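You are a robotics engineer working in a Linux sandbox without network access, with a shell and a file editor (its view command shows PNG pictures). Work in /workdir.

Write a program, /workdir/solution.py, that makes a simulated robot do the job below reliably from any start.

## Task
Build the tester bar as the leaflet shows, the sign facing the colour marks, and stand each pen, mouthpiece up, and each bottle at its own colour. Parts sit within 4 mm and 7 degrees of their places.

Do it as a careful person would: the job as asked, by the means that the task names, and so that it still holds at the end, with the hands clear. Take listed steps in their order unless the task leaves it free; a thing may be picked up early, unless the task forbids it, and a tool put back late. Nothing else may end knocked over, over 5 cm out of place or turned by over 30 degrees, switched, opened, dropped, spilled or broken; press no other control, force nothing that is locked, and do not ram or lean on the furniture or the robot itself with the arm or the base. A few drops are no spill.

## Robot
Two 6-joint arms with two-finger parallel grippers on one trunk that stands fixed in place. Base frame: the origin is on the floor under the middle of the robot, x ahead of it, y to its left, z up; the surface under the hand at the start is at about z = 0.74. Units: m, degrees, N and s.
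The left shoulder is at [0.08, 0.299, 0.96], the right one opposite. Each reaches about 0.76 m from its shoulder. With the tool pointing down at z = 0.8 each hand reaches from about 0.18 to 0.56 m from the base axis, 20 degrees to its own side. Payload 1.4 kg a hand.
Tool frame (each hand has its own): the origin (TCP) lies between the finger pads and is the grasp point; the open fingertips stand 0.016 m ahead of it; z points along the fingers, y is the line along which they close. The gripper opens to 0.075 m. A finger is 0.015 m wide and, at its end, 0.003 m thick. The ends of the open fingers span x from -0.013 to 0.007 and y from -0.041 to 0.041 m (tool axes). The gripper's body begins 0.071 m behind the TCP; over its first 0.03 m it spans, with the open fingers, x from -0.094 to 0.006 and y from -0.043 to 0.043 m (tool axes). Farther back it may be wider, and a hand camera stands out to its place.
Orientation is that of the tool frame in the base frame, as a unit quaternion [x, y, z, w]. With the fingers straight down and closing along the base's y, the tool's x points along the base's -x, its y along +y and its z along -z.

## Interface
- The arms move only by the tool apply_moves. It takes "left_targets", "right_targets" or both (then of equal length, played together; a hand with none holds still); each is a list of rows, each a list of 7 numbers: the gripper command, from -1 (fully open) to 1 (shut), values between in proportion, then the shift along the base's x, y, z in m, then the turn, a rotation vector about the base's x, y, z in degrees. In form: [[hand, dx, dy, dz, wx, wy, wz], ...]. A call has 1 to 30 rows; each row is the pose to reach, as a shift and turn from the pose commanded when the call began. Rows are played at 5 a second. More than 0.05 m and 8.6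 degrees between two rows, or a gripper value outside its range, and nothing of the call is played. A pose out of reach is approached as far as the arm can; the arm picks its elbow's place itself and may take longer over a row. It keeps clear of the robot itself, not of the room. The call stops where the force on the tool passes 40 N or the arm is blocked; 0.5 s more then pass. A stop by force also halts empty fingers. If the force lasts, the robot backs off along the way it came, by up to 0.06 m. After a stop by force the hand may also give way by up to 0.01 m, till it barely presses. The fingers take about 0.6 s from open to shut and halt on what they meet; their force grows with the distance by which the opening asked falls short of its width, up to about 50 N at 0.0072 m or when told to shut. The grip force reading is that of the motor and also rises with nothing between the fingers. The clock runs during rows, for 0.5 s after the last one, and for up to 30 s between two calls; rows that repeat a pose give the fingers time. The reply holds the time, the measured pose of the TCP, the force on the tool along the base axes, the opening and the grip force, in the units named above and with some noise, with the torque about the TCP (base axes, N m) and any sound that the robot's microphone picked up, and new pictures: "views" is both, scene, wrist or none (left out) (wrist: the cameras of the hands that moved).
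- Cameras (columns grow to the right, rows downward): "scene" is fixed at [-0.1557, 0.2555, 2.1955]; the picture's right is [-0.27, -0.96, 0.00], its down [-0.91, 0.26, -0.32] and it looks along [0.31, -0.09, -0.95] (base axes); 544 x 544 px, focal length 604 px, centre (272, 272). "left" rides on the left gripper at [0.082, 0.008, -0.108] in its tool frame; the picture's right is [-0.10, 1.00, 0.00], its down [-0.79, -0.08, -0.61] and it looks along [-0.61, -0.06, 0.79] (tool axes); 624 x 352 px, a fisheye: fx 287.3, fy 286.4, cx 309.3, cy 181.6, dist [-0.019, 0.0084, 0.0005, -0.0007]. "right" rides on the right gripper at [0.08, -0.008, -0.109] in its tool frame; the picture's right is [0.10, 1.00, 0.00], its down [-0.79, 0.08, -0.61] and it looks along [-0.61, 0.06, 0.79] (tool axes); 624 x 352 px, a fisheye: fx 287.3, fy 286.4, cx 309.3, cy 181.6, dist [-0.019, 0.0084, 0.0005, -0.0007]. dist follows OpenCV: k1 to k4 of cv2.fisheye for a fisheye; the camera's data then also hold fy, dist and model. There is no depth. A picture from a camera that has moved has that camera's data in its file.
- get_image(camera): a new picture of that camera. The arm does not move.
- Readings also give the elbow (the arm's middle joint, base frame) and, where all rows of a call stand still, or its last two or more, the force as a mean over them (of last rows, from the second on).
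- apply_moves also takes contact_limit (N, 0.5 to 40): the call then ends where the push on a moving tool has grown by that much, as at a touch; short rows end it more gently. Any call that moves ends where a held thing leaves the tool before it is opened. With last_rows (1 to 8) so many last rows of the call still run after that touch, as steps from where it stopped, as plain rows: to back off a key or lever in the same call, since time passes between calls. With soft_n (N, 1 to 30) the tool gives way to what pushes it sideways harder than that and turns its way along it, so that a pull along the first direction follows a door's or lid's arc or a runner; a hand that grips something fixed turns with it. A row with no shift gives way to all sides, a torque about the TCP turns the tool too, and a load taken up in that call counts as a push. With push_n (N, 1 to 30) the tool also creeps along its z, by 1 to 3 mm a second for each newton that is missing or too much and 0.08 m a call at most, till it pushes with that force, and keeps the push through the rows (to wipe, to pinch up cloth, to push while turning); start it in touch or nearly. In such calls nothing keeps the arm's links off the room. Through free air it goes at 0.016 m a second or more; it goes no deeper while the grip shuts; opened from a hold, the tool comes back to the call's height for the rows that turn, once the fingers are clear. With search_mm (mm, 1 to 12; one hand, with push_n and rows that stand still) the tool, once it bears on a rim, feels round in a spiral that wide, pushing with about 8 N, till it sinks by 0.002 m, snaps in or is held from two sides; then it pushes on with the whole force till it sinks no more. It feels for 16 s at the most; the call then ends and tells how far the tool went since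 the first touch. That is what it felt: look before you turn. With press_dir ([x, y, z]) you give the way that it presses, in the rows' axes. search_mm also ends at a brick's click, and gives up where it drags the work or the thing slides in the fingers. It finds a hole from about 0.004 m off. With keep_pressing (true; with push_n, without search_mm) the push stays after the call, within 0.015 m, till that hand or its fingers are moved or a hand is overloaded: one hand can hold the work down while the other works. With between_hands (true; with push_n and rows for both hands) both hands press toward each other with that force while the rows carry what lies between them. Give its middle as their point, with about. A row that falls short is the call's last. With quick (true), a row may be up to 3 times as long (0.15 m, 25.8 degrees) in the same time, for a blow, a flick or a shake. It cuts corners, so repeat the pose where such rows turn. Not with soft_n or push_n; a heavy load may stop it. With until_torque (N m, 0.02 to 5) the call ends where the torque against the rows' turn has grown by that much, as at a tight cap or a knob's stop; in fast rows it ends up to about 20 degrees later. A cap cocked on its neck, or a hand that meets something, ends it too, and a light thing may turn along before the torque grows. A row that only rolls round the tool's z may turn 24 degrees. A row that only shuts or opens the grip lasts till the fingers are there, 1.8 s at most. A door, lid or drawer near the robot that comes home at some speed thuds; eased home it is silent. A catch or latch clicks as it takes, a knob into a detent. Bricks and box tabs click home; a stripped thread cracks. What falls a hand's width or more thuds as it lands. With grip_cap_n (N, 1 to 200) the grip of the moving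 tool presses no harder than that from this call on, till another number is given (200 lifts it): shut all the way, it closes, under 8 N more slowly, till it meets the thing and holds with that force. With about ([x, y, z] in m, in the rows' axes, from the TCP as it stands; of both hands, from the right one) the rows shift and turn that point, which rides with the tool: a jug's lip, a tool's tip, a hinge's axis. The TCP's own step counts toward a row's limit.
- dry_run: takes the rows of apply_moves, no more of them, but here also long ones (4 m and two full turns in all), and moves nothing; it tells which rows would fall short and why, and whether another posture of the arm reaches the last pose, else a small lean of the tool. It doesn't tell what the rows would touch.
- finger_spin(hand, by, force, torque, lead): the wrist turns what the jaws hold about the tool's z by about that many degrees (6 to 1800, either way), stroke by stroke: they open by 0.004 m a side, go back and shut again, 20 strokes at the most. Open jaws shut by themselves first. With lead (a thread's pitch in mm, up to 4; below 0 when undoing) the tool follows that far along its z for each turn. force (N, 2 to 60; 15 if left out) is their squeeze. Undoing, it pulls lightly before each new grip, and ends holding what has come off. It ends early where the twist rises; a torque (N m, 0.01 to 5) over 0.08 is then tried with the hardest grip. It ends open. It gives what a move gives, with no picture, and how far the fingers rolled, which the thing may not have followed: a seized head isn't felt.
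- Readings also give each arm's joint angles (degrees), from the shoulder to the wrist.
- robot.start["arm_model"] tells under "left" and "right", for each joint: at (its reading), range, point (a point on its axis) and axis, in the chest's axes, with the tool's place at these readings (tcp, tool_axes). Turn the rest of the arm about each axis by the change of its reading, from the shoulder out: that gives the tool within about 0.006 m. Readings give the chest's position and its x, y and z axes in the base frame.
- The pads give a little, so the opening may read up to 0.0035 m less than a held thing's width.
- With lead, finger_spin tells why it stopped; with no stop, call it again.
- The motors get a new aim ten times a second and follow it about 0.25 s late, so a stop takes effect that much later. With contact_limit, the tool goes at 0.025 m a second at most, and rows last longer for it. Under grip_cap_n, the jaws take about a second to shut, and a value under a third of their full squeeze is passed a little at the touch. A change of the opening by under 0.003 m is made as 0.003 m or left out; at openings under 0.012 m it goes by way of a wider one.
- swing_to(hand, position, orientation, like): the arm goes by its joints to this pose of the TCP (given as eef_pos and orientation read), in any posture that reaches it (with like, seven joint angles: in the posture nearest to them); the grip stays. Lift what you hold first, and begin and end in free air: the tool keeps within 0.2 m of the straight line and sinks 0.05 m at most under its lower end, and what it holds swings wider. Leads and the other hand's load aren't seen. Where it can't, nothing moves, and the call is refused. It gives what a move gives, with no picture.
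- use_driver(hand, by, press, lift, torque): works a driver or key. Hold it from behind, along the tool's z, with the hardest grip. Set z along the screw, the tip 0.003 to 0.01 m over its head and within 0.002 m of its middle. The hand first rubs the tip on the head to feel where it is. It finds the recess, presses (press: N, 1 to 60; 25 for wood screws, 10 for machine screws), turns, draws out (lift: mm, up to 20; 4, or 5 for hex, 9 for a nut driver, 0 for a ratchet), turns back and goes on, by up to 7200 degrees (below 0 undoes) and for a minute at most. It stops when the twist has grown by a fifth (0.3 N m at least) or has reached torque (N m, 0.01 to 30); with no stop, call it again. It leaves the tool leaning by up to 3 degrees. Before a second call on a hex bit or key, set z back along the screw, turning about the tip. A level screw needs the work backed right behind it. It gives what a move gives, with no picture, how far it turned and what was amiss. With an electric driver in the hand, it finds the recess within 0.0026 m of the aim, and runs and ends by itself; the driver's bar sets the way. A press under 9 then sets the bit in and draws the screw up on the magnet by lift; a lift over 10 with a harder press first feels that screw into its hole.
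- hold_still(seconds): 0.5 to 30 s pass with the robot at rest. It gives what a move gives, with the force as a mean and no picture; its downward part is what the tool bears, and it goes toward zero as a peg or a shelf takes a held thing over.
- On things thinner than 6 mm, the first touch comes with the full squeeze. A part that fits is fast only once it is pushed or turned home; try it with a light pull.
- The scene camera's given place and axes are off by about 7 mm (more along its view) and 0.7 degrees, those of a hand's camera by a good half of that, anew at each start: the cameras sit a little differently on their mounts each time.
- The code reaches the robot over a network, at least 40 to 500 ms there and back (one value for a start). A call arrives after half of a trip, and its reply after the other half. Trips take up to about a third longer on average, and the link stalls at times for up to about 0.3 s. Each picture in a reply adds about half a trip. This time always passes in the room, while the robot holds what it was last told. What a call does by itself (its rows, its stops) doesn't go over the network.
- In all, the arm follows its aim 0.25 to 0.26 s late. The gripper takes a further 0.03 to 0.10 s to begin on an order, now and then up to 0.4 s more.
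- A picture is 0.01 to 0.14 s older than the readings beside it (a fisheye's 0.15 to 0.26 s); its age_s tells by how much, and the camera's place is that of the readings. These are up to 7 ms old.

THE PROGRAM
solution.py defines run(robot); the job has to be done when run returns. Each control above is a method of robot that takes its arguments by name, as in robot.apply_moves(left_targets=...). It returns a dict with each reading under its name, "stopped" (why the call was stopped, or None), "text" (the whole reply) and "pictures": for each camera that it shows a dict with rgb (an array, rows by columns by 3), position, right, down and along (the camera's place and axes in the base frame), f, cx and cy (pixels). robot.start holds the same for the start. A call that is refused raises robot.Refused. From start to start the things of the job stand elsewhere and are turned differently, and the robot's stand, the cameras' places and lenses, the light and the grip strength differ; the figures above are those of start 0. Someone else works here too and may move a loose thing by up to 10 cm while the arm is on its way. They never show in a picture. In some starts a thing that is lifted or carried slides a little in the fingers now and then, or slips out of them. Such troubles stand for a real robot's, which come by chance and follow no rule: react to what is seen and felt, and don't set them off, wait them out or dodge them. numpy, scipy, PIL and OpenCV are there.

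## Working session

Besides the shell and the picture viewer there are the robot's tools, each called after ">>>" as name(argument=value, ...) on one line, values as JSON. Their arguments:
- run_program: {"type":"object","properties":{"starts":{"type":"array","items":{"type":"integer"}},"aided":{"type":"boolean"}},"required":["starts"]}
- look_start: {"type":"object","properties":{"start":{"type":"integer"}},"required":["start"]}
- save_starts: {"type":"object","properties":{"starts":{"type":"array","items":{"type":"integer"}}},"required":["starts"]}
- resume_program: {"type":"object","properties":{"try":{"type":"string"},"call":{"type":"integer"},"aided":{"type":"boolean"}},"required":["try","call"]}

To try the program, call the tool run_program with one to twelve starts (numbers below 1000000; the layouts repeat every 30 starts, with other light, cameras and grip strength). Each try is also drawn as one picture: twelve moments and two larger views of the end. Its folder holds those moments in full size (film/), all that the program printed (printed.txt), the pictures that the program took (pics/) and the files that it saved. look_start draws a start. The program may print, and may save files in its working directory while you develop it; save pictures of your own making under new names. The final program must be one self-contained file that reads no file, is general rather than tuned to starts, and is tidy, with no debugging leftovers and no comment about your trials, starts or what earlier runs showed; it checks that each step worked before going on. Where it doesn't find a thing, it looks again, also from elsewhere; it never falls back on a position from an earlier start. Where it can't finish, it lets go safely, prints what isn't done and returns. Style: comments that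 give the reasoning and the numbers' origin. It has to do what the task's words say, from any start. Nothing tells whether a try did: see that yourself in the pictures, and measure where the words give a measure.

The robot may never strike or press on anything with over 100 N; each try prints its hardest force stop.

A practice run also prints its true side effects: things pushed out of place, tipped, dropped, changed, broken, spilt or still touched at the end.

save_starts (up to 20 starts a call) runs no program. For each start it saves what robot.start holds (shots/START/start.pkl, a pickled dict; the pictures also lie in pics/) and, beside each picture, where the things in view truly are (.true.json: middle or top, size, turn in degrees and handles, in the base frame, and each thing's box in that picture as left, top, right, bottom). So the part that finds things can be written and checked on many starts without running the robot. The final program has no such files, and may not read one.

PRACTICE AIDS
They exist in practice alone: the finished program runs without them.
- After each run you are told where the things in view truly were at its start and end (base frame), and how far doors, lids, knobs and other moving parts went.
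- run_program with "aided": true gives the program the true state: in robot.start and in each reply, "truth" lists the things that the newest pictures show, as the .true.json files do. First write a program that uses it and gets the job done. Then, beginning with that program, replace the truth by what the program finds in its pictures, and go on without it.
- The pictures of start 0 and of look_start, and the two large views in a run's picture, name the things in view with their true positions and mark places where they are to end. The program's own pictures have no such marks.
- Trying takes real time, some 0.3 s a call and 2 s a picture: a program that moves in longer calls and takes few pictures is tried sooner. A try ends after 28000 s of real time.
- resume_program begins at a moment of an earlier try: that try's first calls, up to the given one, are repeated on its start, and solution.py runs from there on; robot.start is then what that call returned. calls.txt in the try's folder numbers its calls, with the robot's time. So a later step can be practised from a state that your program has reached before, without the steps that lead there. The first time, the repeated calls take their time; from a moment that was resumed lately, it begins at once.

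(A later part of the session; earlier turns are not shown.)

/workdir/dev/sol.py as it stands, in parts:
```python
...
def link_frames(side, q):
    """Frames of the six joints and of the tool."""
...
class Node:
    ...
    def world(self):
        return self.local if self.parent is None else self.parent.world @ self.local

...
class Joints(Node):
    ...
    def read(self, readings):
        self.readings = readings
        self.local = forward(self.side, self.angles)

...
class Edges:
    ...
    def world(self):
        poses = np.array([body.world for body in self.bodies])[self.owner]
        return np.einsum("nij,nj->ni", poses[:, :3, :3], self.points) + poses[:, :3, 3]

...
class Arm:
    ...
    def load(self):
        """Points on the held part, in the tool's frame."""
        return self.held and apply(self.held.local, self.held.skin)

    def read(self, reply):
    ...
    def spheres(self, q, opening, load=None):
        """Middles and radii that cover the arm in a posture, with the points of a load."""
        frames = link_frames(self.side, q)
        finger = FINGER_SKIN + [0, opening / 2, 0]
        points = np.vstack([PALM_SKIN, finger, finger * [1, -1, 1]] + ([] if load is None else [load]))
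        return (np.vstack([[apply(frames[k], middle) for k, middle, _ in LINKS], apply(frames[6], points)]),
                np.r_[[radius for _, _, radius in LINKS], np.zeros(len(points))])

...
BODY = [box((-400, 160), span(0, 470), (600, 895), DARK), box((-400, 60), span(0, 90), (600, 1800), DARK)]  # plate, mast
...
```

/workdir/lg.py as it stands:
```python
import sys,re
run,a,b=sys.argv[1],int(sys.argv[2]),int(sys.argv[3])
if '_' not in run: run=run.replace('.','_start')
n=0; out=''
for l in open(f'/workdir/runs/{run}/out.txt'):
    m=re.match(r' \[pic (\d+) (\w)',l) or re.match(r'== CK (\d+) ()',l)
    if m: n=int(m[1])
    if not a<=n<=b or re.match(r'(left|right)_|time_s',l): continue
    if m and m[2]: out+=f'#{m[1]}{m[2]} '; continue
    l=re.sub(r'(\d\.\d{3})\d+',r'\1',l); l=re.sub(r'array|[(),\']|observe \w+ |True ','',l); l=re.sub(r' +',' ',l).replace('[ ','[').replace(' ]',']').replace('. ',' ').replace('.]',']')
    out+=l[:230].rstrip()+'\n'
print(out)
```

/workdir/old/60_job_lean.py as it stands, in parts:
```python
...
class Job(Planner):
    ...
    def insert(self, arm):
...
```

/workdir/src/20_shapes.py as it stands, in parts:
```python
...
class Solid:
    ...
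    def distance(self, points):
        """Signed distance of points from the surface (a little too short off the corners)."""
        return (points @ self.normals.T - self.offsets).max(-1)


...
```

>>> run_program(starts=[14,15,16,17,18,19,20,21,22,23,24,25], aided=true)

```text
start 14: the program ran to its end; ended at 491 s after 280 calls; force stops 0; side effects: none; picture: runs/018_start14/film.png
truly, at the start (base frame, m): tester bar base middle [0.376, 0.156, 0.751], turned 99.0 degrees; side panel middle [0.42, 0.498, 0.79], turned -85.0 degrees; side panel middle [0.424, 0.439, 0.79], turned -85.0 degrees; pen shelf middle [0.271, 0.474, 0.757], turned -72.0 degrees; sign middle [0.565, 0.481, 0.79], turned -86.0 degrees; brown tester pen middle [0.55, -0.132, 0.81], turned 110.0 degrees; tobacco tester bottle middle [0.441, -0.278, 0.771], turned 86.0 degrees; green tester pen middle [0.503, -0.006, 0.81], turned 110.0 degrees; menthol tester bottle middle [0.315, -0.077, 0.771], turned 30.0 degrees; yellow tester pen middle [0.565, -0.175, 0.81], turned 110.0 degrees; vanilla tester bottle middle [0.377, -0.051, 0.771], turned 152.0 degrees; red tester pen middle [0.519, -0.048, 0.81], turned 110.0 degrees; cherry tester bottle middle [0.308, -0.141, 0.771], turned 11.0 degrees; blue tester pen middle [0.534, -0.09, 0.81], turned 110.0 degrees; blueberry tester bottle middle [0.383, -0.176, 0.771], turned -25.0 degrees; pen block middle [0.534, -0.09, 0.754], turned -70.0 degrees
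truly, at the end (base frame, m): tester bar base middle [0.385, 0.156, 0.751], turned -35.0 degrees; side panel middle [0.306, 0.239, 0.791], turned -35.0 degrees; side panel middle [0.489, 0.11, 0.791], turned -35.0 degrees; pen shelf middle [0.391, 0.165, 0.812], turned 145.0 degrees; sign middle [0.411, 0.192, 0.845], turned -35.0 degrees; brown tester pen middle [0.55, -0.133, 0.81], turned 110.0 degrees; tobacco tester bottle middle [0.441, -0.278, 0.771], turned 86.0 degrees; green tester pen middle [0.358, 0.187, 0.82], turned 157.0 degrees; menthol tester bottle middle [0.315, -0.077, 0.771], turned 30.0 degrees; yellow tester pen middle [0.565, -0.175, 0.81], turned 110.0 degrees; vanilla tester bottle middle [0.377, -0.051, 0.771], turned 152.0 degrees; red tester pen middle [0.356, -0.343, 0.804], turned 93.0 degrees; cherry tester bottle middle [0.308, -0.141, 0.771], turned 11.0 degrees; blue tester pen middle [0.534, -0.09, 0.81], turned 110.0 degrees; blueberry tester bottle middle [0.383, -0.176, 0.771], turned -25.0 degrees; shelf rest middle [0.271, 0.474, 0.747], turned -72.0 degrees

start 15: the program ran to its end; ended at 1147 s after 574 calls; force stops 0; side effects: none; picture: runs/018_start15/film.png
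truly, at the start (base frame, m): tester bar base middle [0.464, 0.15, 0.751], turned -167.0 degrees; side panel middle [0.448, 0.403, 0.79], turned -72.0 degrees; side panel middle [0.466, 0.346, 0.79], turned -72.0 degrees; pen shelf middle [0.297, 0.457, 0.757], turned -89.0 degrees; sign middle [0.568, 0.484, 0.79], turned -76.0 degrees; brown tester pen middle [0.607, -0.153, 0.81], turned 102.0 degrees; tobacco tester bottle middle [0.443, -0.28, 0.771], turned 20.0 degrees; green tester pen middle [0.579, -0.021, 0.81], turned 102.0 degrees; menthol tester bottle middle [0.296, -0.081, 0.771], turned 84.0 degrees; yellow tester pen middle [0.616, -0.197, 0.81], turned 102.0 degrees; vanilla tester bottle middle [0.557, 0.033, 0.771], turned 94.0 degrees; red tester pen middle [0.589, -0.065, 0.81], turned 102.0 degrees; cherry tester bottle middle [0.308, -0.142, 0.771], turned 60.0 degrees; blue tester pen middle [0.598, -0.109, 0.81], turned 102.0 degrees; blueberry tester bottle middle [0.367, -0.032, 0.771], turned -148.0 degrees; panel block middle [0.457, 0.374, 0.749], turned -72.0 degrees
truly, at the end (base frame, m): tester bar base middle [0.371, 0.135, 0.751], turned -33.0 degrees; side panel middle [0.289, 0.214, 0.791], turned -33.0 degrees; side panel middle [0.477, 0.091, 0.791], turned -33.0 degrees; pen shelf middle [0.376, 0.143, 0.812], turned 147.0 degrees; sign middle [0.395, 0.171, 0.845], turned -33.0 degrees; brown tester pen middle [0.309, 0.186, 0.819], turned 159.0 degrees; tobacco tester bottle middle [0.287, 0.152, 0.782], turned 76.0 degrees; green tester pen middle [0.344, 0.165, 0.819], turned 158.0 degrees; menthol tester bottle middle [0.32, 0.129, 0.782], turned 80.0 degrees; yellow tester pen middle [0.376, 0.143, 0.819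], turned 146.0 degrees; vanilla tester bottle middle [0.353, 0.108, 0.782], turned 114.0 degrees; red tester pen middle [0.41, 0.12, 0.819], turned 158.0 degrees; cherry tester bottle middle [0.387, 0.086, 0.782], turned 56.0 degrees; blue tester pen middle [0.443, 0.099, 0.819], turned 159.0 degrees; blueberry tester bottle middle [0.421, 0.064, 0.782], turned -128.0 degrees; shelf rest middle [0.297, 0.457, 0.747], turned -89.0 degrees

start 16: the program ran to its end; ended at 541 s after 264 calls; force stops 0; side effects: none; picture: runs/018_start16/film.png
truly, at the start (base frame, m): tester bar base middle [0.394, 0.285, 0.751], turned -5.0 degrees; side panel middle [0.405, 0.53, 0.79], turned -62.0 degrees; side panel middle [0.434, 0.477, 0.79], turned -62.0 degrees; pen shelf middle [0.271, 0.538, 0.757], turned -107.0 degrees; sign middle [0.526, 0.536, 0.79], turned -87.0 degrees; brown tester pen middle [0.576, -0.092, 0.81], turned 115.0 degrees; tobacco tester bottle middle [0.357, -0.178, 0.771], turned 72.0 degrees; green tester pen middle [0.518, 0.03, 0.81], turned 115.0 degrees; menthol tester bottle middle [0.379, 0.018, 0.771], turned 158.0 degrees; yellow tester pen middle [0.595, -0.132, 0.81], turned 115.0 degrees; vanilla tester bottle middle [0.394, 0.119, 0.771], turned 61.0 degrees; red tester pen middle [0.538, -0.01, 0.81], turned 115.0 degrees; cherry tester bottle middle [0.256, 0.005, 0.771], turned -131.0 degrees; blue tester pen middle [0.557, -0.051, 0.81], turned 115.0 degrees; blueberry tester bottle middle [0.447, -0.028, 0.771], turned -77.0 degrees; panel block middle [0.419, 0.503, 0.749], turned -62.0 degrees
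truly, at the end (base frame, m): tester bar base middle [0.364, 0.18, 0.751], turned -33.0 degrees; side panel middle [0.282, 0.259, 0.791], turned -33.0 degrees; side panel middle [0.47, 0.137, 0.791], turned -33.0 degrees; pen shelf middle [0.369, 0.188, 0.812], turned 147.0 degrees; sign middle [0.388, 0.216, 0.845], turned -33.0 degrees; brown tester pen middle [0.576, -0.092, 0.81], turned 116.0 degrees; tobacco tester bottle middle [0.357, -0.178, 0.771], turned 72.0 degrees; green tester pen middle [0.336, 0.209, 0.819], turned 159.0 degrees; menthol tester bottle middle [0.379, 0.018, 0.771], turned 158.0 degrees; yellow tester pen middle [0.595, -0.133, 0.81], turned 116.0 degrees; vanilla tester bottle middle [0.313, -0.273, 0.771], turned 41.0 degrees; red tester pen middle [0.422, -0.286, 0.804], turned 103.0 degrees; cherry tester bottle middle [0.256, 0.005, 0.771], turned -131.0 degrees; blue tester pen middle [0.556, -0.052, 0.81], turned 116.0 degrees; blueberry tester bottle middle [0.447, -0.028, 0.771], turned -77.0 degrees; shelf rest middle [0.271, 0.538, 0.747], turned -107.0 degrees

start 17: the program ran to its end; ended at 810 s after 439 calls; force stops 0; side effects: none; picture: runs/018_start17/film.png
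truly, at the start (base frame, m): tester bar base middle [0.388, 0.11, 0.751], turned 105.0 degrees; side panel middle [0.473, 0.395, 0.79], turned -91.0 degrees; side panel middle [0.472, 0.335, 0.79], turned -91.0 degrees; pen shelf middle [0.38, 0.505, 0.757], turned -93.0 degrees; sign middle [0.588, 0.468, 0.79], turned -81.0 degrees; brown tester pen middle [0.579, -0.222, 0.81], turned 84.0 degrees; tobacco tester bottle middle [0.411, -0.278, 0.771], turned -18.0 degrees; green tester pen middle [0.594, -0.088, 0.81], turned 84.0 degrees; menthol tester bottle middle [0.284, -0.082, 0.771], turned 23.0 degrees; yellow tester pen middle [0.574, -0.267, 0.81], turned 84.0 degrees; vanilla tester bottle middle [0.613, 0.027, 0.771], turned 173.0 degrees; red tester pen middle [0.589, -0.133, 0.81], turned 84.0 degrees; cherry tester bottle middle [0.394, -0.143, 0.771], turned -75.0 degrees; blue tester pen middle [0.584, -0.177, 0.81], turned 84.0 degrees; blueberry tester bottle middle [0.507, -0.069, 0.771], turned -3.0 degrees; panel block middle [0.472, 0.365, 0.749], turned -91.0 degrees
truly, at the end (base frame, m): tester bar base middle [0.371, 0.133, 0.751], turned -36.0 degrees; side panel middle [0.293, 0.217, 0.791], turned -36.0 degrees; side panel middle [0.474, 0.084, 0.791], turned -36.0 degrees; pen shelf middle [0.377, 0.141, 0.812], turned 144.0 degrees; sign middle [0.397, 0.168, 0.845], turned -36.0 degrees; brown tester pen middle [0.579, -0.222, 0.81], turned 84.0 degrees; tobacco tester bottle middle [0.411, -0.278, 0.771], turned -18.0 degrees; green tester pen middle [0.344, 0.163, 0.819], turned 155.0 degrees; menthol tester bottle middle [0.284, -0.082, 0.771], turned 23.0 degrees; yellow tester pen middle [0.574, -0.267, 0.81],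 turned 84.0 degrees; vanilla tester bottle middle [0.613, 0.027, 0.771], turned 173.0 degrees; red tester pen middle [0.343, -0.35, 0.804], turned 91.0 degrees; cherry tester bottle middle [0.394, -0.143, 0.771], turned -75.0 degrees; blue tester pen middle [0.583, -0.177, 0.81], turned 84.0 degrees; blueberry tester bottle middle [0.507, -0.069, 0.771], turned -3.0 degrees; panel block middle [0.472, 0.366, 0.749], turned -92.0 degrees

start 18: the program ran to its end; ended at 660 s after 412 calls; force stops 0; side effects: none; picture: runs/018_start18/film.png
truly, at the start (base frame, m): tester bar base middle [0.377, 0.093, 0.751], turned -153.0 degrees; side panel middle [0.413, 0.393, 0.79], turned -96.0 degrees; side panel middle [0.407, 0.334, 0.79], turned -96.0 degrees; pen shelf middle [0.281, 0.371, 0.757], turned -112.0 degrees; sign middle [0.576, 0.343, 0.79], turned -75.0 degrees; brown tester pen middle [0.508, -0.181, 0.81], turned 126.0 degrees; tobacco tester bottle middle [0.296, -0.378, 0.771], turned 114.0 degrees; green tester pen middle [0.428, -0.072, 0.81], turned 126.0 degrees; menthol tester bottle middle [0.27, -0.147, 0.771], turned -145.0 degrees; yellow tester pen middle [0.535, -0.218, 0.81], turned 126.0 degrees; vanilla tester bottle middle [0.301, -0.206, 0.771], turned -122.0 degrees; red tester pen middle [0.455, -0.109, 0.81], turned 126.0 degrees; cherry tester bottle middle [0.23, -0.237, 0.771], turned -149.0 degrees; blue tester pen middle [0.482, -0.145, 0.81], turned 126.0 degrees; blueberry tester bottle middle [0.347, -0.201, 0.771], turned 126.0 degrees; shelf rest middle [0.281, 0.371, 0.747], turned -112.0 degrees
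truly, at the end (base frame, m): tester bar base middle [0.378, 0.119, 0.751], turned -44.0 degrees; side panel middle [0.312, 0.212, 0.791], turned -44.0 degrees; side panel middle [0.474, 0.058, 0.791], turned -43.0 degrees; pen shelf middle [0.385, 0.126, 0.812], turned 136.0 degrees; sign middle [0.408, 0.151, 0.845], turned -44.0 degrees; brown tester pen middle [0.327, 0.181, 0.819], turned 169.0 degrees; tobacco tester bottle middle [0.296, -0.378, 0.771], turned 114.0 degrees; green tester pen middle [0.356, 0.153, 0.819], turned 149.0 degrees; menthol tester bottle middle [0.27, -0.147, 0.771], turned -145.0 degrees; yellow tester pen middle [0.368, -0.312, 0.804], turned 112.0 degrees; vanilla tester bottle middle [0.301, -0.206, 0.771], turned -122.0 degrees; red tester pen middle [0.413, 0.099, 0.819], turned 149.0 degrees; cherry tester bottle middle [0.23, -0.237, 0.771], turned -149.0 degrees; blue tester pen middle [0.443, 0.072, 0.819], turned 149.0 degrees; blueberry tester bottle middle [0.347, -0.201, 0.771], turned 126.0 degrees; shelf rest middle [0.281, 0.371, 0.747], turned -112.0 degrees

start 19: the program ran to its end; ended at 2051 s after 1640 calls; force stops 0; side effects: tb shelf is still touched; picture: runs/018_start19/film.png
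truly, at the start (base frame, m): tester bar base middle [0.351, 0.228, 0.751], turned 10.0 degrees; side panel middle [0.353, 0.526, 0.79], turned -84.0 degrees; side panel middle [0.359, 0.466, 0.79], turned -84.0 degrees; pen shelf middle [0.228, 0.46, 0.757], turned -99.0 degrees; sign middle [0.443, 0.468, 0.79], turned -92.0 degrees; brown tester pen middle [0.509, -0.124, 0.81], turned 104.0 degrees; tobacco tester bottle middle [0.399, -0.175, 0.771], turned -16.0 degrees; green tester pen middle [0.476, 0.007, 0.81], turned 104.0 degrees; menthol tester bottle middle [0.227, -0.146, 0.771], turned 7.0 degrees; yellow tester pen middle [0.52, -0.167, 0.81], turned 104.0 degrees; vanilla tester bottle middle [0.398, -0.07, 0.771], turned -87.0 degrees; red tester pen middle [0.487, -0.037, 0.81], turned 104.0 degrees; cherry tester bottle middle [0.393, -0.228, 0.771], turned -31.0 degrees; blue tester pen middle [0.498, -0.08, 0.81], turned 104.0 degrees; blueberry tester bottle middle [0.198, -0.068, 0.771], turned -151.0 degrees; shelf rest middle [0.228, 0.46, 0.747], turned -99.0 degrees
truly, at the end (base frame, m): tester bar base middle [0.375, 0.18, 0.751], turned -100.0 degrees; side panel middle [0.417, 0.286, 0.791], turned -100.0 degrees; side panel middle [0.377, 0.066, 0.791], turned -100.0 degrees; pen shelf middle [0.269, 0.002, 0.758], turned 125.0 degrees; sign middle [0.443, 0.468, 0.79], turned -92.0 degrees; brown tester pen middle [0.509, -0.124, 0.81], turned 104.0 degrees; tobacco tester bottle middle [0.399, -0.175, 0.771], turned -16.0 degrees; green tester pen middle [0.476, 0.007, 0.81], turned 104.0 degrees; menthol tester bottle middle [0.227, -0.146, 0.771], turned 7.0 degrees; yellow tester pen middle [0.52, -0.167, 0.81],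 turned 104.0 degrees; vanilla tester bottle middle [0.398, -0.07, 0.771], turned -87.0 degrees; red tester pen middle [0.487, -0.037, 0.81], turned 104.0 degrees; cherry tester bottle middle [0.393, -0.228, 0.771], turned -31.0 degrees; blue tester pen middle [0.498, -0.08, 0.81], turned 104.0 degrees; blueberry tester bottle middle [0.281, -0.237, 0.771], turned -168.0 degrees; pen block middle [0.498, -0.08, 0.754], turned -76.0 degrees

start 20: the program ran to its end; ended at 703 s after 403 calls; force stops 0; side effects: none; picture: runs/018_start20/film.png
truly, at the start (base frame, m): tester bar base middle [0.466, 0.16, 0.751], turned -160.0 degrees; side panel middle [0.468, 0.475, 0.79], turned -113.0 degrees; side panel middle [0.444, 0.42, 0.79], turned -113.0 degrees; pen shelf middle [0.324, 0.434, 0.757], turned -72.0 degrees; sign middle [0.581, 0.463, 0.79], turned -92.0 degrees; brown tester pen middle [0.599, -0.166, 0.81], turned 88.0 degrees; tobacco tester bottle middle [0.398, -0.247, 0.771], turned 81.0 degrees; green tester pen middle [0.603, -0.031, 0.81], turned 88.0 degrees; menthol tester bottle middle [0.391, -0.071, 0.771], turned 133.0 degrees; yellow tester pen middle [0.598, -0.211, 0.81], turned 88.0 degrees; vanilla tester bottle middle [0.495, 0.002, 0.771], turned -96.0 degrees; red tester pen middle [0.602, -0.076, 0.81], turned 88.0 degrees; cherry tester bottle middle [0.38, -0.195, 0.771], turned -83.0 degrees; blue tester pen middle [0.601, -0.121, 0.81], turned 88.0 degrees; blueberry tester bottle middle [0.448, -0.044, 0.771], turned 26.0 degrees; shelf rest middle [0.324, 0.434, 0.747], turned -72.0 degrees
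truly, at the end (base frame, m): tester bar base middle [0.379, 0.139, 0.751], turned -42.0 degrees; side panel middle [0.311, 0.231, 0.791], turned -42.0 degrees; side panel middle [0.477, 0.08, 0.791], turned -42.0 degrees; pen shelf middle [0.386, 0.146, 0.812], turned 137.0 degrees; sign middle [0.409, 0.171, 0.845], turned -42.0 degrees; brown tester pen middle [0.327, 0.2, 0.82], turned 150.0 degrees; tobacco tester bottle middle [0.398, -0.247, 0.771], turned 81.0 degrees; green tester pen middle [0.356, 0.173, 0.819], turned 137.0 degrees; menthol tester bottle middle [0.391, -0.071, 0.771], turned 133.0 degrees; yellow tester pen middle [0.35, -0.336, 0.804], turned 71.0 degrees; vanilla tester bottle middle [0.495, 0.002, 0.771], turned -96.0 degrees; red tester pen middle [0.415, 0.119, 0.819], turned 150.0 degrees; cherry tester bottle middle [0.38, -0.195, 0.771], turned -83.0 degrees; blue tester pen middle [0.444, 0.092, 0.819], turned 149.0 degrees; blueberry tester bottle middle [0.448, -0.044, 0.771], turned 26.0 degrees; shelf rest middle [0.324, 0.434, 0.747], turned -72.0 degrees

start 21: the program ran to its end; ended at 441 s after 198 calls; force stops 0; side effects: none; picture: runs/018_start21/film.png
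truly, at the start (base frame, m): tester bar base middle [0.499, 0.22, 0.751], turned -135.0 degrees; side panel middle [0.514, 0.471, 0.79], turned -94.0 degrees; side panel middle [0.51, 0.411, 0.79], turned -94.0 degrees; pen shelf middle [0.374, 0.536, 0.757], turned -78.0 degrees; sign middle [0.64, 0.539, 0.79], turned -94.0 degrees; brown tester pen middle [0.639, -0.124, 0.81], turned 78.0 degrees; tobacco tester bottle middle [0.519, -0.118, 0.771], turned -64.0 degrees; green tester pen middle [0.668, 0.008, 0.81], turned 78.0 degrees; menthol tester bottle middle [0.404, 0.037, 0.771], turned 56.0 degrees; yellow tester pen middle [0.63, -0.168, 0.81], turned 78.0 degrees; vanilla tester bottle middle [0.485, 0.047, 0.771], turned 16.0 degrees; red tester pen middle [0.658, -0.036, 0.81], turned 78.0 degrees; cherry tester bottle middle [0.407, -0.144, 0.771], turned -145.0 degrees; blue tester pen middle [0.649, -0.08, 0.81], turned 78.0 degrees; blueberry tester bottle middle [0.445, -0.03, 0.771], turned -3.0 degrees; panel block middle [0.512, 0.441, 0.749], turned -94.0 degrees
truly, at the end (base frame, m): tester bar base middle [0.442, 0.234, 0.751], turned -106.0 degrees; side panel middle [0.495, 0.336, 0.791], turned -106.0 degrees; side panel middle [0.431, 0.12, 0.792], turned -106.0 degrees; pen shelf middle [0.451, 0.231, 0.813], turned -106.0 degrees; sign middle [0.489, 0.238, 0.833], turned -107.0 degrees; brown tester pen middle [0.639, -0.124, 0.81], turned 78.0 degrees; tobacco tester bottle middle [0.519, -0.118, 0.771], turned -64.0 degrees; green tester pen middle [0.668, 0.008, 0.81], turned 78.0 degrees; menthol tester bottle middle [0.404, 0.037, 0.771], turned 56.0 degrees; yellow tester pen middle [0.63, -0.168, 0.81], turned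 78.0 degrees; vanilla tester bottle middle [0.485, 0.047, 0.771], turned 16.0 degrees; red tester pen middle [0.658, -0.036, 0.81], turned 78.0 degrees; cherry tester bottle middle [0.407, -0.144, 0.771], turned -145.0 degrees; blue tester pen middle [0.649, -0.08, 0.81], turned 78.0 degrees; blueberry tester bottle middle [0.445, -0.03, 0.771], turned -3.0 degrees; panel block middle [0.512, 0.441, 0.749], turned -94.0 degrees

start 22: the program ran to its end; ended at 624 s after 353 calls; force stops 0; side effects: none; picture: runs/018_start22/film.png
truly, at the start (base frame, m): tester bar base middle [0.481, 0.095, 0.751], turned 144.0 degrees; side panel middle [0.444, 0.377, 0.79], turned -69.0 degrees; side panel middle [0.465, 0.321, 0.79], turned -69.0 degrees; pen shelf middle [0.326, 0.436, 0.757], turned -98.0 degrees; sign middle [0.582, 0.401, 0.79], turned -92.0 degrees; brown tester pen middle [0.559, -0.24, 0.81], turned 90.0 degrees; tobacco tester bottle middle [0.36, -0.338, 0.771], turned -19.0 degrees; green tester pen middle [0.56, -0.105, 0.81], turned 90.0 degrees; menthol tester bottle middle [0.339, -0.067, 0.771], turned 24.0 degrees; yellow tester pen middle [0.559, -0.285, 0.81], turned 90.0 degrees; vanilla tester bottle middle [0.405, -0.069, 0.771], turned -83.0 degrees; red tester pen middle [0.56, -0.15, 0.81], turned 90.0 degrees; cherry tester bottle middle [0.335, -0.246, 0.771], turned 152.0 degrees; blue tester pen middle [0.56, -0.195, 0.81], turned 90.0 degrees; blueberry tester bottle middle [0.451, -0.191, 0.771], turned 51.0 degrees; shelf rest middle [0.326, 0.436, 0.747], turned -98.0 degrees
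truly, at the end (base frame, m): tester bar base middle [0.385, 0.119, 0.751], turned -38.0 degrees; side panel middle [0.31, 0.205, 0.791], turned -38.0 degrees; side panel middle [0.487, 0.067, 0.791], turned -38.0 degrees; pen shelf middle [0.391, 0.127, 0.812], turned 142.0 degrees; sign middle [0.412, 0.153, 0.845], turned -38.0 degrees; brown tester pen middle [0.559, -0.24, 0.81], turned 90.0 degrees; tobacco tester bottle middle [0.36, -0.338, 0.771], turned -19.0 degrees; green tester pen middle [0.359, 0.15, 0.819], turned 154.0 degrees; menthol tester bottle middle [0.339, -0.067, 0.771], turned 24.0 degrees; yellow tester pen middle [0.559, -0.285, 0.81], turned 90.0 degrees; vanilla tester bottle middle [0.405, -0.069, 0.771], turned -83.0 degrees; red tester pen middle [0.454, -0.369, 0.804], turned 92.0 degrees; cherry tester bottle middle [0.335, -0.246, 0.771], turned 152.0 degrees; blue tester pen middle [0.559, -0.195, 0.81], turned 90.0 degrees; blueberry tester bottle middle [0.451, -0.191, 0.771], turned 51.0 degrees; shelf rest middle [0.326, 0.436, 0.747], turned -98.0 degrees

start 23: the program ran to its end; ended at 1250 s after 461 calls; force stops 0; side effects: none; picture: runs/018_start23/film.png
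truly, at the start (base frame, m): tester bar base middle [0.462, 0.143, 0.751], turned 12.0 degrees; side panel middle [0.423, 0.522, 0.79], turned -106.0 degrees; side panel middle [0.406, 0.464, 0.79], turned -106.0 degrees; pen shelf middle [0.258, 0.47, 0.757], turned -82.0 degrees; sign middle [0.55, 0.394, 0.79], turned -76.0 degrees; brown tester pen middle [0.549, -0.138, 0.81], turned 95.0 degrees; tobacco tester bottle middle [0.356, -0.284, 0.771], turned -7.0 degrees; green tester pen middle [0.538, -0.003, 0.81], turned 95.0 degrees; menthol tester bottle middle [0.327, -0.057, 0.771], turned 101.0 degrees; yellow tester pen middle [0.553, -0.183, 0.81], turned 95.0 degrees; vanilla tester bottle middle [0.274, 0.068, 0.771], turned -158.0 degrees; red tester pen middle [0.542, -0.048, 0.81], turned 95.0 degrees; cherry tester bottle middle [0.345, -0.201, 0.771], turned -155.0 degrees; blue tester pen middle [0.546, -0.093, 0.81], turned 95.0 degrees; blueberry tester bottle middle [0.448, -0.104, 0.771], turned 3.0 degrees; shelf rest middle [0.258, 0.47, 0.747], turned -82.0 degrees
truly, at the end (base frame, m): tester bar base middle [0.384, 0.176, 0.751], turned -33.0 degrees; side panel middle [0.301, 0.255, 0.791], turned -33.0 degrees; side panel middle [0.49, 0.134, 0.791], turned -33.0 degrees; pen shelf middle [0.389, 0.184, 0.812], turned 147.0 degrees; sign middle [0.407, 0.213, 0.845], turned -33.0 degrees; brown tester pen middle [0.549, -0.138, 0.81], turned 95.0 degrees; tobacco tester bottle middle [0.356, -0.284, 0.771], turned -7.0 degrees; green tester pen middle [0.355, 0.205, 0.819], turned 160.0 degrees; menthol tester bottle middle [0.327, -0.057, 0.771], turned 101.0 degrees; yellow tester pen middle [0.553, -0.183, 0.81], turned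 95.0 degrees; vanilla tester bottle middle [0.497, -0.017, 0.751], turned 6.0 degrees; red tester pen middle [0.447, -0.323, 0.804], turned 99.0 degrees; cherry tester bottle middle [0.345, -0.201, 0.771], turned -155.0 degrees; blue tester pen middle [0.546, -0.093, 0.81], turned 95.0 degrees; blueberry tester bottle middle [0.448, -0.104, 0.771], turned 3.0 degrees; shelf rest middle [0.258, 0.47, 0.747], turned -82.0 degrees

start 24: the program ran to its end; ended at 821 s after 433 calls; force stops 0; side effects: none; picture: runs/018_start24/film.png
truly, at the start (base frame, m): tester bar base middle [0.445, 0.255, 0.751], turned 7.0 degrees; side panel middle [0.413, 0.44, 0.79], turned -94.0 degrees; side panel middle [0.409, 0.38, 0.79], turned -94.0 degrees; pen shelf middle [0.28, 0.508, 0.757], turned -106.0 degrees; sign middle [0.577, 0.501, 0.79], turned -88.0 degrees; brown tester pen middle [0.6, -0.1, 0.81], turned 102.0 degrees; tobacco tester bottle middle [0.389, -0.137, 0.771], turned 64.0 degrees; green tester pen middle [0.572, 0.032, 0.81], turned 102.0 degrees; menthol tester bottle middle [0.382, 0.078, 0.771], turned 1.0 degrees; yellow tester pen middle [0.609, -0.144, 0.81], turned 102.0 degrees; vanilla tester bottle middle [0.402, 0.014, 0.771], turned -149.0 degrees; red tester pen middle [0.582, -0.012, 0.81], turned 102.0 degrees; cherry tester bottle middle [0.236, -0.134, 0.771], turned 136.0 degrees; blue tester pen middle [0.591, -0.056, 0.81], turned 102.0 degrees; blueberry tester bottle middle [0.283, -0.06, 0.771], turned -9.0 degrees; panel block middle [0.411, 0.41, 0.749], turned -94.0 degrees
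truly, at the end (base frame, m): tester bar base middle [0.398, 0.209, 0.751], turned -30.0 degrees; side panel middle [0.311, 0.283, 0.791], turned -29.0 degrees; side panel middle [0.506, 0.173, 0.791], turned -29.0 degrees; pen shelf middle [0.402, 0.217, 0.812], turned 150.0 degrees; sign middle [0.419, 0.247, 0.845], turned -29.0 degrees; brown tester pen middle [0.333, 0.256, 0.819], turned 163.0 degrees; tobacco tester bottle middle [0.389, -0.137, 0.771], turned 64.0 degrees; green tester pen middle [0.367, 0.237, 0.819], turned -161.0 degrees; menthol tester bottle middle [0.382, 0.078, 0.771], turned 1.0 degrees; yellow tester pen middle [0.362, -0.303, 0.804], turned 89.0 degrees; vanilla tester bottle middle [0.402, 0.014, 0.771], turned -149.0 degrees; red tester pen middle [0.437, 0.197, 0.819], turned 151.0 degrees; cherry tester bottle middle [0.236, -0.134, 0.771], turned 136.0 degrees; blue tester pen middle [0.472, 0.177, 0.819], turned 151.0 degrees; blueberry tester bottle middle [0.283, -0.06, 0.771], turned -9.0 degrees; panel block middle [0.409, 0.409, 0.749], turned -95.0 degrees

start 25: the program ran to its end; ended at 258 s after 106 calls; force stops 0; side effects: none; picture: runs/018_start25/film.png
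truly, at the start (base frame, m): tester bar base middle [0.353, 0.149, 0.751], turned 6.0 degrees; side panel middle [0.433, 0.428, 0.79], turned -96.0 degrees; side panel middle [0.427, 0.369, 0.79], turned -96.0 degrees; pen shelf middle [0.261, 0.404, 0.757], turned -73.0 degrees; sign middle [0.561, 0.371, 0.79], turned -75.0 degrees; brown tester pen middle [0.602, -0.148, 0.81], turned 99.0 degrees; tobacco tester bottle middle [0.417, -0.177, 0.771], turned 87.0 degrees; green tester pen middle [0.58, -0.015, 0.81], turned 99.0 degrees; menthol tester bottle middle [0.303, -0.011, 0.771], turned -10.0 degrees; yellow tester pen middle [0.609, -0.193, 0.81], turned 99.0 degrees; vanilla tester bottle middle [0.477, -0.046, 0.771], turned -45.0 degrees; red tester pen middle [0.587, -0.06, 0.81], turned 99.0 degrees; cherry tester bottle middle [0.334, -0.123, 0.771], turned 116.0 degrees; blue tester pen middle [0.595, -0.104, 0.81], turned 99.0 degrees; blueberry tester bottle middle [0.379, -0.104, 0.771], turned 29.0 degrees; shelf rest middle [0.261, 0.404, 0.747], turned -73.0 degrees
truly, at the end (base frame, m): tester bar base middle [0.374, 0.135, 0.751], turned -29.0 degrees; side panel middle [0.286, 0.209, 0.791], turned -29.0 degrees; side panel middle [0.483, 0.101, 0.791], turned -29.0 degrees; pen shelf middle [0.266, 0.411, 0.757], turned -69.0 degrees; sign middle [0.561, 0.371, 0.79], turned -75.0 degrees; brown tester pen middle [0.602, -0.148, 0.81], turned 99.0 degrees; tobacco tester bottle middle [0.417, -0.177, 0.771], turned 87.0 degrees; green tester pen middle [0.58, -0.015, 0.81], turned 99.0 degrees; menthol tester bottle middle [0.303, -0.011, 0.771], turned -10.0 degrees; yellow tester pen middle [0.609, -0.193, 0.81], turned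 99.0 degrees; vanilla tester bottle middle [0.477, -0.046, 0.771], turned -45.0 degrees; red tester pen middle [0.587, -0.06, 0.81], turned 99.0 degrees; cherry tester bottle middle [0.334, -0.123, 0.771], turned 116.0 degrees; blue tester pen middle [0.595, -0.104, 0.81], turned 99.0 degrees; blueberry tester bottle middle [0.379, -0.104, 0.771], turned 29.0 degrees; shelf rest middle [0.261, 0.404, 0.747], turned -73.0 degrees
```

```bash
cd /workdir; for s in 14 15 16 17 18 19 20 21 22 23 24 25; do echo "--- $s"; grep -v -E '^( \[pic|obs|  |== CK|approach|plan|width|placed|unseen|\[|leaflet|slide|base width|wall| [0-9])' runs/018_start$s/out.txt | cut -c1-90 | uniq -c | head -8; done; python3 lg.py 018.14 130 215 | cut -c1-130 | head -90
```

```text
--- 14
      6 the left arm stopped: a row fell short
      6 the robot refused a move: it found no way there; nothing moved
      1 DONE 5 False
      1 not done: red pen, blue pen, brown pen, yellow pen, blue bottle, red bottle, yellow bottle
--- 15
      1 the base has moved
     11 the left arm stopped: a row fell short
      1 inspect [0.87, nan, 0.98, 0.97, 0.68, 0.78, 0.86, 0.8, 0.65, 0.66, 0.6, 0.52, 0.78, 0.84]
      1 inspect [nan, 0.87, 1.0, 0.99, 0.82, 0.79, 0.81, nan, 0.73, 0.84, 0.76, 0.51, 0.82, 0.83]
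      1 DONE 14 True
      1 all parts are in their places
--- 16
      1 the yellow bottle has moved
     12 the left arm stopped: a row fell short
      1 DONE 5 False
      1 not done: red pen, blue pen, brown pen, yellow pen, blue bottle, red bottle, yellow bottle
--- 17
      6 the fingers missed the base's holes
      1 the base has moved
      1 the fingers missed the base's holes
      1 the side panel does not go home
     12 the left arm stopped: a row fell short
      1 DONE 5 False
      1 not done: red pen, blue pen, brown pen, yellow pen, blue bottle, red bottle, yellow bottle
--- 18
     12 the left arm stopped: a row fell short
      1 DONE 8 False
      1 not done: yellow pen, blue bottle, red bottle, yellow bottle, green bottle, brown bottle
--- 19
      1 green 0.24;  [pic 14 right t=74]
      1 green 0.47;  [pic 16 right t=82]
      2 the shelf does not go in
      1 the shelf does not go home
      9 the shelf does not go in
      1 DONE 2 False
      1 not done: shelf, sign, green pen, red pen, blue pen, brown pen, yellow pen, green bottle, 
--- 20
      1 the sign block has moved
     13 the left arm stopped: a row fell short
      1 DONE 8 False
      1 not done: yellow pen, blue bottle, red bottle, yellow bottle, green bottle, brown bottle
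--- 21
      1 the base has moved
      1 something holds the left hand back
      1 the sign does not sit in its place
      1 Traceback (most recent call last):
      1 KeyboardInterrupt
--- 22
      2 the side panel does not go home
     12 the robot refused a move: it found no way there; nothing moved
      1 DONE 5 False
      1 not done: red pen, blue pen, brown pen, yellow pen, blue bottle, red bottle, yellow bottle
--- 23
      1 the fingers missed the base's holes
      1 the base is not where it was
      1 base 0.43;  [pic 45 right t=168]
      1 base 0.46;  [pic 47 right t=178]
      1 base 0.21;  [pic 55 left t=209]
      1 base 0.43;  [pic 57 left t=221]
      1 base 0.35;  [pic 59 right t=233]
      1 base 0.48;  [pic 61 right t=243]
--- 24
      4 a pose is out of reach
     12 the left arm stopped: a row fell short
      1 DONE 8 False
      1 not done: yellow pen, blue bottle, red bottle, yellow bottle, green bottle, brown bottle
--- 25
      1 shelf rest 0.6;  [pic 18 left t=84]
      1 the left arm stopped: stopped in row 5 (left hand): the held thing left the tool; the comm
      1 the shelf has slipped out of the fingers
      1 Traceback (most recent call last):
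      1 KeyboardInterrupt
#131r #132l obs base 0.80 jump? sign 0.57 0.57 [0 0 0 0 0 0]
 0.57 jump? sign 0.67 0.67 [0 0 0 0 0 0]
 0.67 [-1.8 -2.9 37.3] [-0.7 0.1] -0.4 T [-3 -2 38] 1
#139l obs base 0.81 jump? sign 0.71 0.73 [0 0 0 0 0 0]
 0.71 [-0.3 -0.6 37.2] [0.1 0] -0.0 T [0 0 37] 1
 creep 34 [[-0.1 0.4 -2.0] [0.1 0.8 -6.6]]
 press 34 [[0.8 -0.2 -2.8] [0.8 -0.2 -6.8]]
#146r #147l obs base 0.81 jump? sign 0.55 0.55 [0 0 0 0 0 0]
 0.55 jump? sign 0.73 0.73 [0 0 0 0 0 0]
 0.73 [-0.3 -0.6 36.2] [0.6 0.2] 0.1 T [0 0 37] 1
 creep 34 [[0.7 -0.8 -0.1] [0.6 -0.7 -4.5]]
 press 34 [[2.4 -1.7 -4.8] [2.3 -1.7 -8.4]]
#152r #153l obs base 0.82 jump? sign 0.5 0.52 [0 0 0 0 0 0]
 0.50 0.94 [0.1 -1 27.9] [0 0] -0.1 T [0 0 29] 1
 creep 26 [[1.6 -0.3 -2.0] [1.2 -0.7 -3.5]]
 press 26 [[2.5 -1.0 -5.3] [2.3 -1.2 -6.3]]
#158r #159l obs base 0.80 jump? sign 0.6 0.6 [0 0 1 0 0 0]
 0.60 0.96 [-0.7 -1 11] [0.2 0.1] -0.1 T [0 0 11] 1
 creep 8 [[3.0 -1.2 -0.1] [3.2 -0.9 -1.1]]
 press 8 [[3.5 -1.5 -0.9] [3.6 -1.4 -1.5]]
#166r #167l obs base 0.81 jump? sign 0.49 0.5 [0 0 0 0 0 0]
 0.49 0.94 [0.5 -1 12.4] [0.2 0.2] -0.1 T [1 1 13] 1
 creep 8 [[-1.1 0.7 0.2] [-1.5 0.4 -5.3]]
 press 8 [[1.1 -0.3 -3.5] [1.0 -0.2 -7.5]]
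 push [[0.4 0.1 0.3] [0.1 -0.3 0.4]]
#172r #173l obs base 0.80 jump? sign 0.58 0.59 [0 0 0 0 0 0]
 0.58 0.95 [0 -0.9 0.5] [-0 -0.1] -0.1 T [0 0 1] 1
#176r  jump? sign 0.52 0.5 [0 1 0 1 0 0]
placed 0.52 [0.2 -0.1 0.4] [0.2 -1.2] 0.2 T [1 0 0] 0
#177l #180r  jump? sign 0.64 0.64 [0 0 0 1 0 0]
placed 0.64 [0.2 -0.4 0.3] [0.1 -1.2] -0.1 T [1 0 0] 0
== CK 180 next green pen cpu 91
plan green pen 0.378 right 2 29 0
#182r approach 0.84 0.000 0.399
#184r approach 0.84 0.000 0.513
width 0.012
#191l #192r obs base 0.76 jump? green pen 0.72 0.75 [0 -1 0 -1 0 0]
 0.72 jump? green pen 0.73 0.74 [0 0 0 0 0 0]
 0.73 [1 -3.2 82.7] [0 0.7] -0.8 T [1 -2 83] 1
#197l #198r obs base 0.76 jump? green pen 0.63 0.71 [0 1 0 2 0 0]
 0.63 jump? green pen 0.8 0.8 [0 0 0 0 0 0]
 0.80 [-0.3 -2.1 61.2] [0 0.4] -0.1 T [0 0 61] 1
 creep 60 [[-0.2 -0.8 -2.4]]
 press 60 [[-1.3 -1.9 -14.6]]
#207l #208r obs base 0.74 jump? green pen 0.8 0.88 [0 2 0 2 0 0]
 0.80 jump? green pen 0.73 0.74 [0 0 0 0 0 0]
 0.73 [0.1 -1.6 4.9] [-0.3 0.6] -0.0 T [0 0 5] 1
#210r obs base 0.75 jump? green pen 0.76 0.76 [0 0 0 0 0 0]
 0.76 [-0 -0.5 8.6] [-0.3 0.3] 0.0 T [0 0 9] 0
 creep 6 [[0.0 1.1 -0.1]]
 press 6 [[-2.2 -1.2 -6.2]]
#214l #215r obs base 0.72 jump? green pen 0.7 0.79 [0 3 2 3 0 0]
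 0.70 jump? green pen 0.58 0.7 [0 -3 0 -2 0 0]
 0.58 [-0 -1.1 1] [-0.4 0.7] 0.1 T [0 0 2] 1
```

```bash
cd /workdir; for s in 14 15 16 17 18 20 24; do echo "--- $s"; grep -B1 -m3 SHORT runs/018_start$s/out.txt | cut -c1-150; done; grep -B3 -m1 refused runs/018_start22/out.txt | cut -c1-150; python3 lg.py 018.16 215 240 | cut -c1-130 | head -30
```

```text
--- 14
width 0.0126
   SHORT 227 row 15 (row 15: the arm would meet the robot's body; short by 0.011 m and 3.0 degrees)
--
plan red pen 0.001404919970139644 right (2, 0, 0)
   SHORT 231 row 1 (row 1: the arm would meet the robot's body; short by 0.006 m and 2.0 degrees)
--
plan red pen 0.001404919970139644 right (2, 0, 0)
   SHORT 235 row 1 (row 1: the arm would meet the robot's body; short by 0.007 m and 2.0 degrees)
--- 15
width 0.0126
   SHORT 223 row 3 (row 3: the arm would meet the robot's body; short by 0.004 m and 3.0 degrees)
--
plan red pen 0.010625358515814408 right (2, 0, 0)
   SHORT 227 row 2 (row 2: the arm would meet the robot's body; short by 0.003 m and 2.0 degrees)
--
plan red pen 0.010625358515814408 right (2, 0, 0)
   SHORT 231 row 2 (row 2: the arm would meet the robot's body; short by 0.003 m and 2.0 degrees)
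--- 16
width 0.0126
   SHORT 211 row 14 (row 14: the arm would meet the robot's body; short by 0.007 m and 2.0 degrees)
--
plan red pen 0.004994657762912154 right (3, 0, 0)
   SHORT 215 row 1 (row 1: the arm would meet the robot's body; short by 0.004 m and 1.0 degrees)
--
plan red pen 0.004994657762912154 right (3, 0, 0)
   SHORT 219 row 2 (row 2: the arm would meet the robot's body; short by 0.01 m and 3.0 degrees)
--- 17
width 0.0125
   SHORT 381 row 15 (row 15: the arm would meet the robot's body; short by 0.008 m and 3.0 degrees)
--
plan red pen 0.0018146715373158109 right (2, 0, 0)
   SHORT 385 row 1 (row 1: the arm would meet the robot's body; short by 0.006 m and 2.0 degrees)
--
plan red pen 0.0018146715373158109 right (2, 0, 0)
   SHORT 389 row 1 (row 1: the arm would meet the robot's body; short by 0.008 m and 2.0 degrees)
--- 18
width 0.0126
   SHORT 356 row 19 (row 19: the arm would meet the robot's body; short by 0.005 m and 2.0 degrees)
--
plan yellow pen 1.2162666225139158 right (3, 0, 0)
   SHORT 360 row 1 (row 1: the arm would meet the robot's body; short by 0.007 m and 3.0 degrees)
--
plan yellow pen 1.2162666225139158 right (3, 0, 0)
   SHORT 364 row 1 (row 1: the arm would meet the robot's body; short by 0.006 m and 3.0 degrees)
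--- 20
width 0.0125
   SHORT 232 row 15 (row 15: the arm would meet the robot's body; short by 0.005 m and 1.0 degrees)
--
width 0.0125
   SHORT 351 row 20 (row 20: the arm would meet the robot's body; short by 0.007 m and 3.0 degrees)
--
plan yellow pen 1.2070678872630127 right (3, 0, 0)
   SHORT 355 row 1 (row 1: the arm would meet the robot's body; short by 0.005 m and 2.0 degrees)
--- 24
width 0.0126
   SHORT 369 row 19 (row 19: the arm would meet the robot's body; short by 0.01 m and 0.0 degrees)
--
plan yellow pen 0.9461509787021223 right (4, 0, 0)
   SHORT 374 row 10 (row 10: the arm would meet the robot's body; short by 0.007 m and 2.0 degrees)
--
plan yellow pen 0.9461509787021223 right (4, 0, 0)
   SHORT 380 row 19 (row 19: the arm would meet the robot's body; short by 0.01 m and 0.0 degrees)
approach True 0.88 (0.0010784066196334572, 0.21235622427366305)
width 0.0125
   SHORT 301 row 4 (row 4: the arm would meet the robot's body; short by 0.008 m and 3.0 degrees)
the robot refused a move: it found no way there; nothing moved
== CK 217 next red pen cpu 105
plan red pen 0.004 right 3 0 0
 SHORT 219 row 2 row 2: the arm would meet the robots body; short by 0.01 m and 3.0 degrees
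the left arm stopped: a row fell short
== CK 221 next red pen cpu 105
plan red pen 0.004 right 3 0 0
 SHORT 223 row 1 row 1: the arm would meet the robots body; short by 0.004 m and 1.0 degrees
the left arm stopped: a row fell short
== CK 225 next red pen cpu 105
plan red pen 0.004 right 3 0 0
 SHORT 227 row 1 row 1: the arm would meet the robots body; short by 0.004 m and 1.0 degrees
the left arm stopped: a row fell short
== CK 229 next red pen cpu 106
plan red pen 0.004 right 3 0 0
 SHORT 231 row 1 row 1: the arm would meet the robots body; short by 0.005 m and 2.0 degrees
the left arm stopped: a row fell short
== CK 233 next red pen cpu 106
plan red pen 0.004 right 3 0 0
 SHORT 235 row 1 row 1: the arm would meet the robots body; short by 0.004 m and 2.0 degrees
the left arm stopped: a row fell short
== CK 237 next red pen cpu 106
plan red pen 0.004 right 3 0 0
 SHORT 239 row 1 row 1: the arm would meet the robots body; short by 0.005 m and 2.0 degrees
the left arm stopped: a row fell short
```

```bash
cd /workdir; cat > dev/tshort.py <<'E'
import sys,re,glob,pickle; sys.path.insert(0,'/workdir/dev')
from devrun import *
for s in map(int,sys.argv[2:]):
    run=f'runs/{sys.argv[1]}_start{s}'; L=open(run+'/out.txt').read()
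    seen=[]
    for m in list(re.finditer(r'SHORT (\d+).*\n(?:.*\n){0,2}?== CK (\d+)',L))[:6]:
        J=pickle.load(open(f'{run}/ck_{m[2]}.pkl','rb')); a=J.arms[0]; q=a.joints.readings
        if any(abs(q-p).max()<6 for p in seen): continue
        seen.append(q); F=link_frames('left',q); pts,r=a.spheres(q,a.grip)
        d=np.array([s_.distance(pts)-r for s_ in BODY]); k=np.unravel_index(d[:,1:].argmin(),d[:,1:].shape)
        print(s,q.round(),'wrist',F[3][:3,3].round(3),'j5',F[4][:3,3].round(3),'tcp',F[6][:3,3].round(3),'cam',a.camera.world[:3,3].round(3),'min',k[1]+1,round(d[:,1:].min(),3))
E
python3 dev/tshort.py 018 14 15 16 17 18 20 22 24
```

```text
14 [ 16. -33. 143.  44.  87. -11.] wrist [0.181 0.265 1.155] j5 [0.214 0.256 1.089] tcp [0.249 0.245 0.921] cam [0.14  0.309 0.988] min 984 0.054
15 [  0. -48. 149.  50.  67. -34.] wrist [0.136 0.3   1.148] j5 [0.171 0.299 1.082] tcp [0.216 0.258 0.922] cam [0.139 0.34  0.969] min 969 0.034
15 [  9. -43. 149.  46.  77. -29.] wrist [0.15  0.286 1.145] j5 [0.184 0.28  1.08 ] tcp [0.227 0.257 0.915] cam [0.15  0.33  0.972] min 979 0.037
15 [ 16. -40. 147.  43.  84. -22.] wrist [0.158 0.271 1.147] j5 [0.193 0.261 1.083] tcp [0.24  0.247 0.918] cam [0.157 0.312 0.975] min 978 0.045
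15 [ 24. -36. 147.  40.  93. -18.] wrist [0.165 0.253 1.142] j5 [0.198 0.238 1.077] tcp [0.246 0.241 0.912] cam [0.162 0.298 0.975] min 983 0.043
16 [  6. -41. 147.  46.  78. -22.] wrist [0.158 0.289 1.15 ] j5 [0.193 0.286 1.085] tcp [0.235 0.263 0.92 ] cam [0.145 0.33  0.973] min 978 0.046
17 [ 20. -35. 141.  48.  89. -11.] wrist [0.175 0.257 1.166] j5 [0.204 0.246 1.099] tcp [0.237 0.24  0.93 ] cam [0.138 0.314 0.992] min 979 0.05
18 [ 21. -45. 147.  43.  84. -17.] wrist [0.141 0.269 1.155] j5 [0.181 0.254 1.094] tcp [0.237 0.23  0.934] cam [0.133 0.311 0.977] min 979 0.05
20 [ 24. -41. 146.  34.  87.  -7.] wrist [0.15  0.26  1.152] j5 [0.194 0.24  1.096] tcp [0.263 0.208 0.942] cam [0.151 0.28  0.969] min 13 0.061
20 [ 16. -47. 146.  47.  85. -19.] wrist [0.136 0.278 1.161] j5 [0.176 0.266 1.1  ] tcp [0.232 0.248 0.938] cam [0.125 0.32  0.98 ] min 969 0.051
22 [  6. -45. 148.  45.  70. -23.] wrist [0.144 0.291 1.152] j5 [0.184 0.287 1.09 ] tcp [0.232 0.241 0.931] cam [0.134 0.329 0.968] min 968 0.049
24 [ 20. -50. 139.  49.  96.   9.] wrist [0.12  0.279 1.194] j5 [0.166 0.262 1.139] tcp [0.243 0.244 0.986] cam [0.116 0.284 1.012] min 960 0.081
```

```bash
cd /workdir; grep -h "held thing" runs/018_start25/out.txt | cut -c1-400; python3 lg.py 018.25 92 110 | cut -c1-130; python3 lg.py 018.17 15 60 | cut -c1-130
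```

```text
the left arm stopped: stopped in row 5 (left hand): the held thing left the tool; the commanded pose is now the measured one
#92l obs base 0.87 jump? side panel 0.0 0.0 [0 -1 -4 -1 0 0]
 0.00 jump? side panel 0.7 0.7 [0 0 0 0 0 0]
 0.70 [-0.1 0.5 -0.3] [0 -0.5] 0.1 T [0 1 1] 0
#95r placed 1.0 [0 0.2 -0.1] [0.2 -0.1] -0.9 T [0 1 0] 0
== CK 95 next shelf cpu 76
plan shelf 0.123 left 0 1 0
#97l approach 0.96 0.002 0.493
#99l approach 0.94 0.003 0.766
width 0.041
 STOP 104
the left arm stopped: stopped in row 5 left hand: the held thing left the tool; the commanded pose is now the measured one
the shelf has slipped out of the fingers
== CK 106 next shelf cpu 77
Traceback most recent call last:
 File "/workdir/dev/devrun.py" line 72 in whole
 J.work; printDONElenJ.doneJ.inspected; J.saveworked; J.finish
 ~~~~~~^^
 File "/workdir/dev/sol.py" line 1986 in work
 self.stepparts
 ~~~~~~~~~^^^^^^^
 File "/workdir/dev/devrun.py" line 33 in step
 if parts and parts[0].lost and parts[0] not in s.bench.standing+[r for r in s.bench.roots if r.parent is s.bench.table] and s.sto
 ^^^^^^^^^^^^^^^^^^^^^^^
KeyboardInterrupt
== CK 106 end cpu 77
wall 549

#16l == CK 16 next side panel cpu 37
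#19r #21r [green 192 red 194 blue 199 brown 209 yellow 208]
[blue 737 red 246 yellow 811 green 248 brown 242]
== CK 21 next side panel cpu 38
slide 20 [0.361 0.131] -36 0
#25l approach 0.92 0.010 1.245
#27l approach 0.91 0.010 1.228
base width 0.0 0.075
the fingers missed the bases holes
== CK 38 next side panel cpu 45
slide 20 [0.356 0.137] -35 0
#41l approach 0.92 0.006 0.353
#46l approach 0.92 0.005 0.478
base width 0.0 0.075
the fingers missed the bases holes
== CK 53 next side panel cpu 53
slide 20 [0.357 0.128] -35 0
#56l approach 0.91 0.000 0.338
#58l approach 0.92 0.001 0.123
base width 0.0 0.075
the fingers missed the bases holes
```

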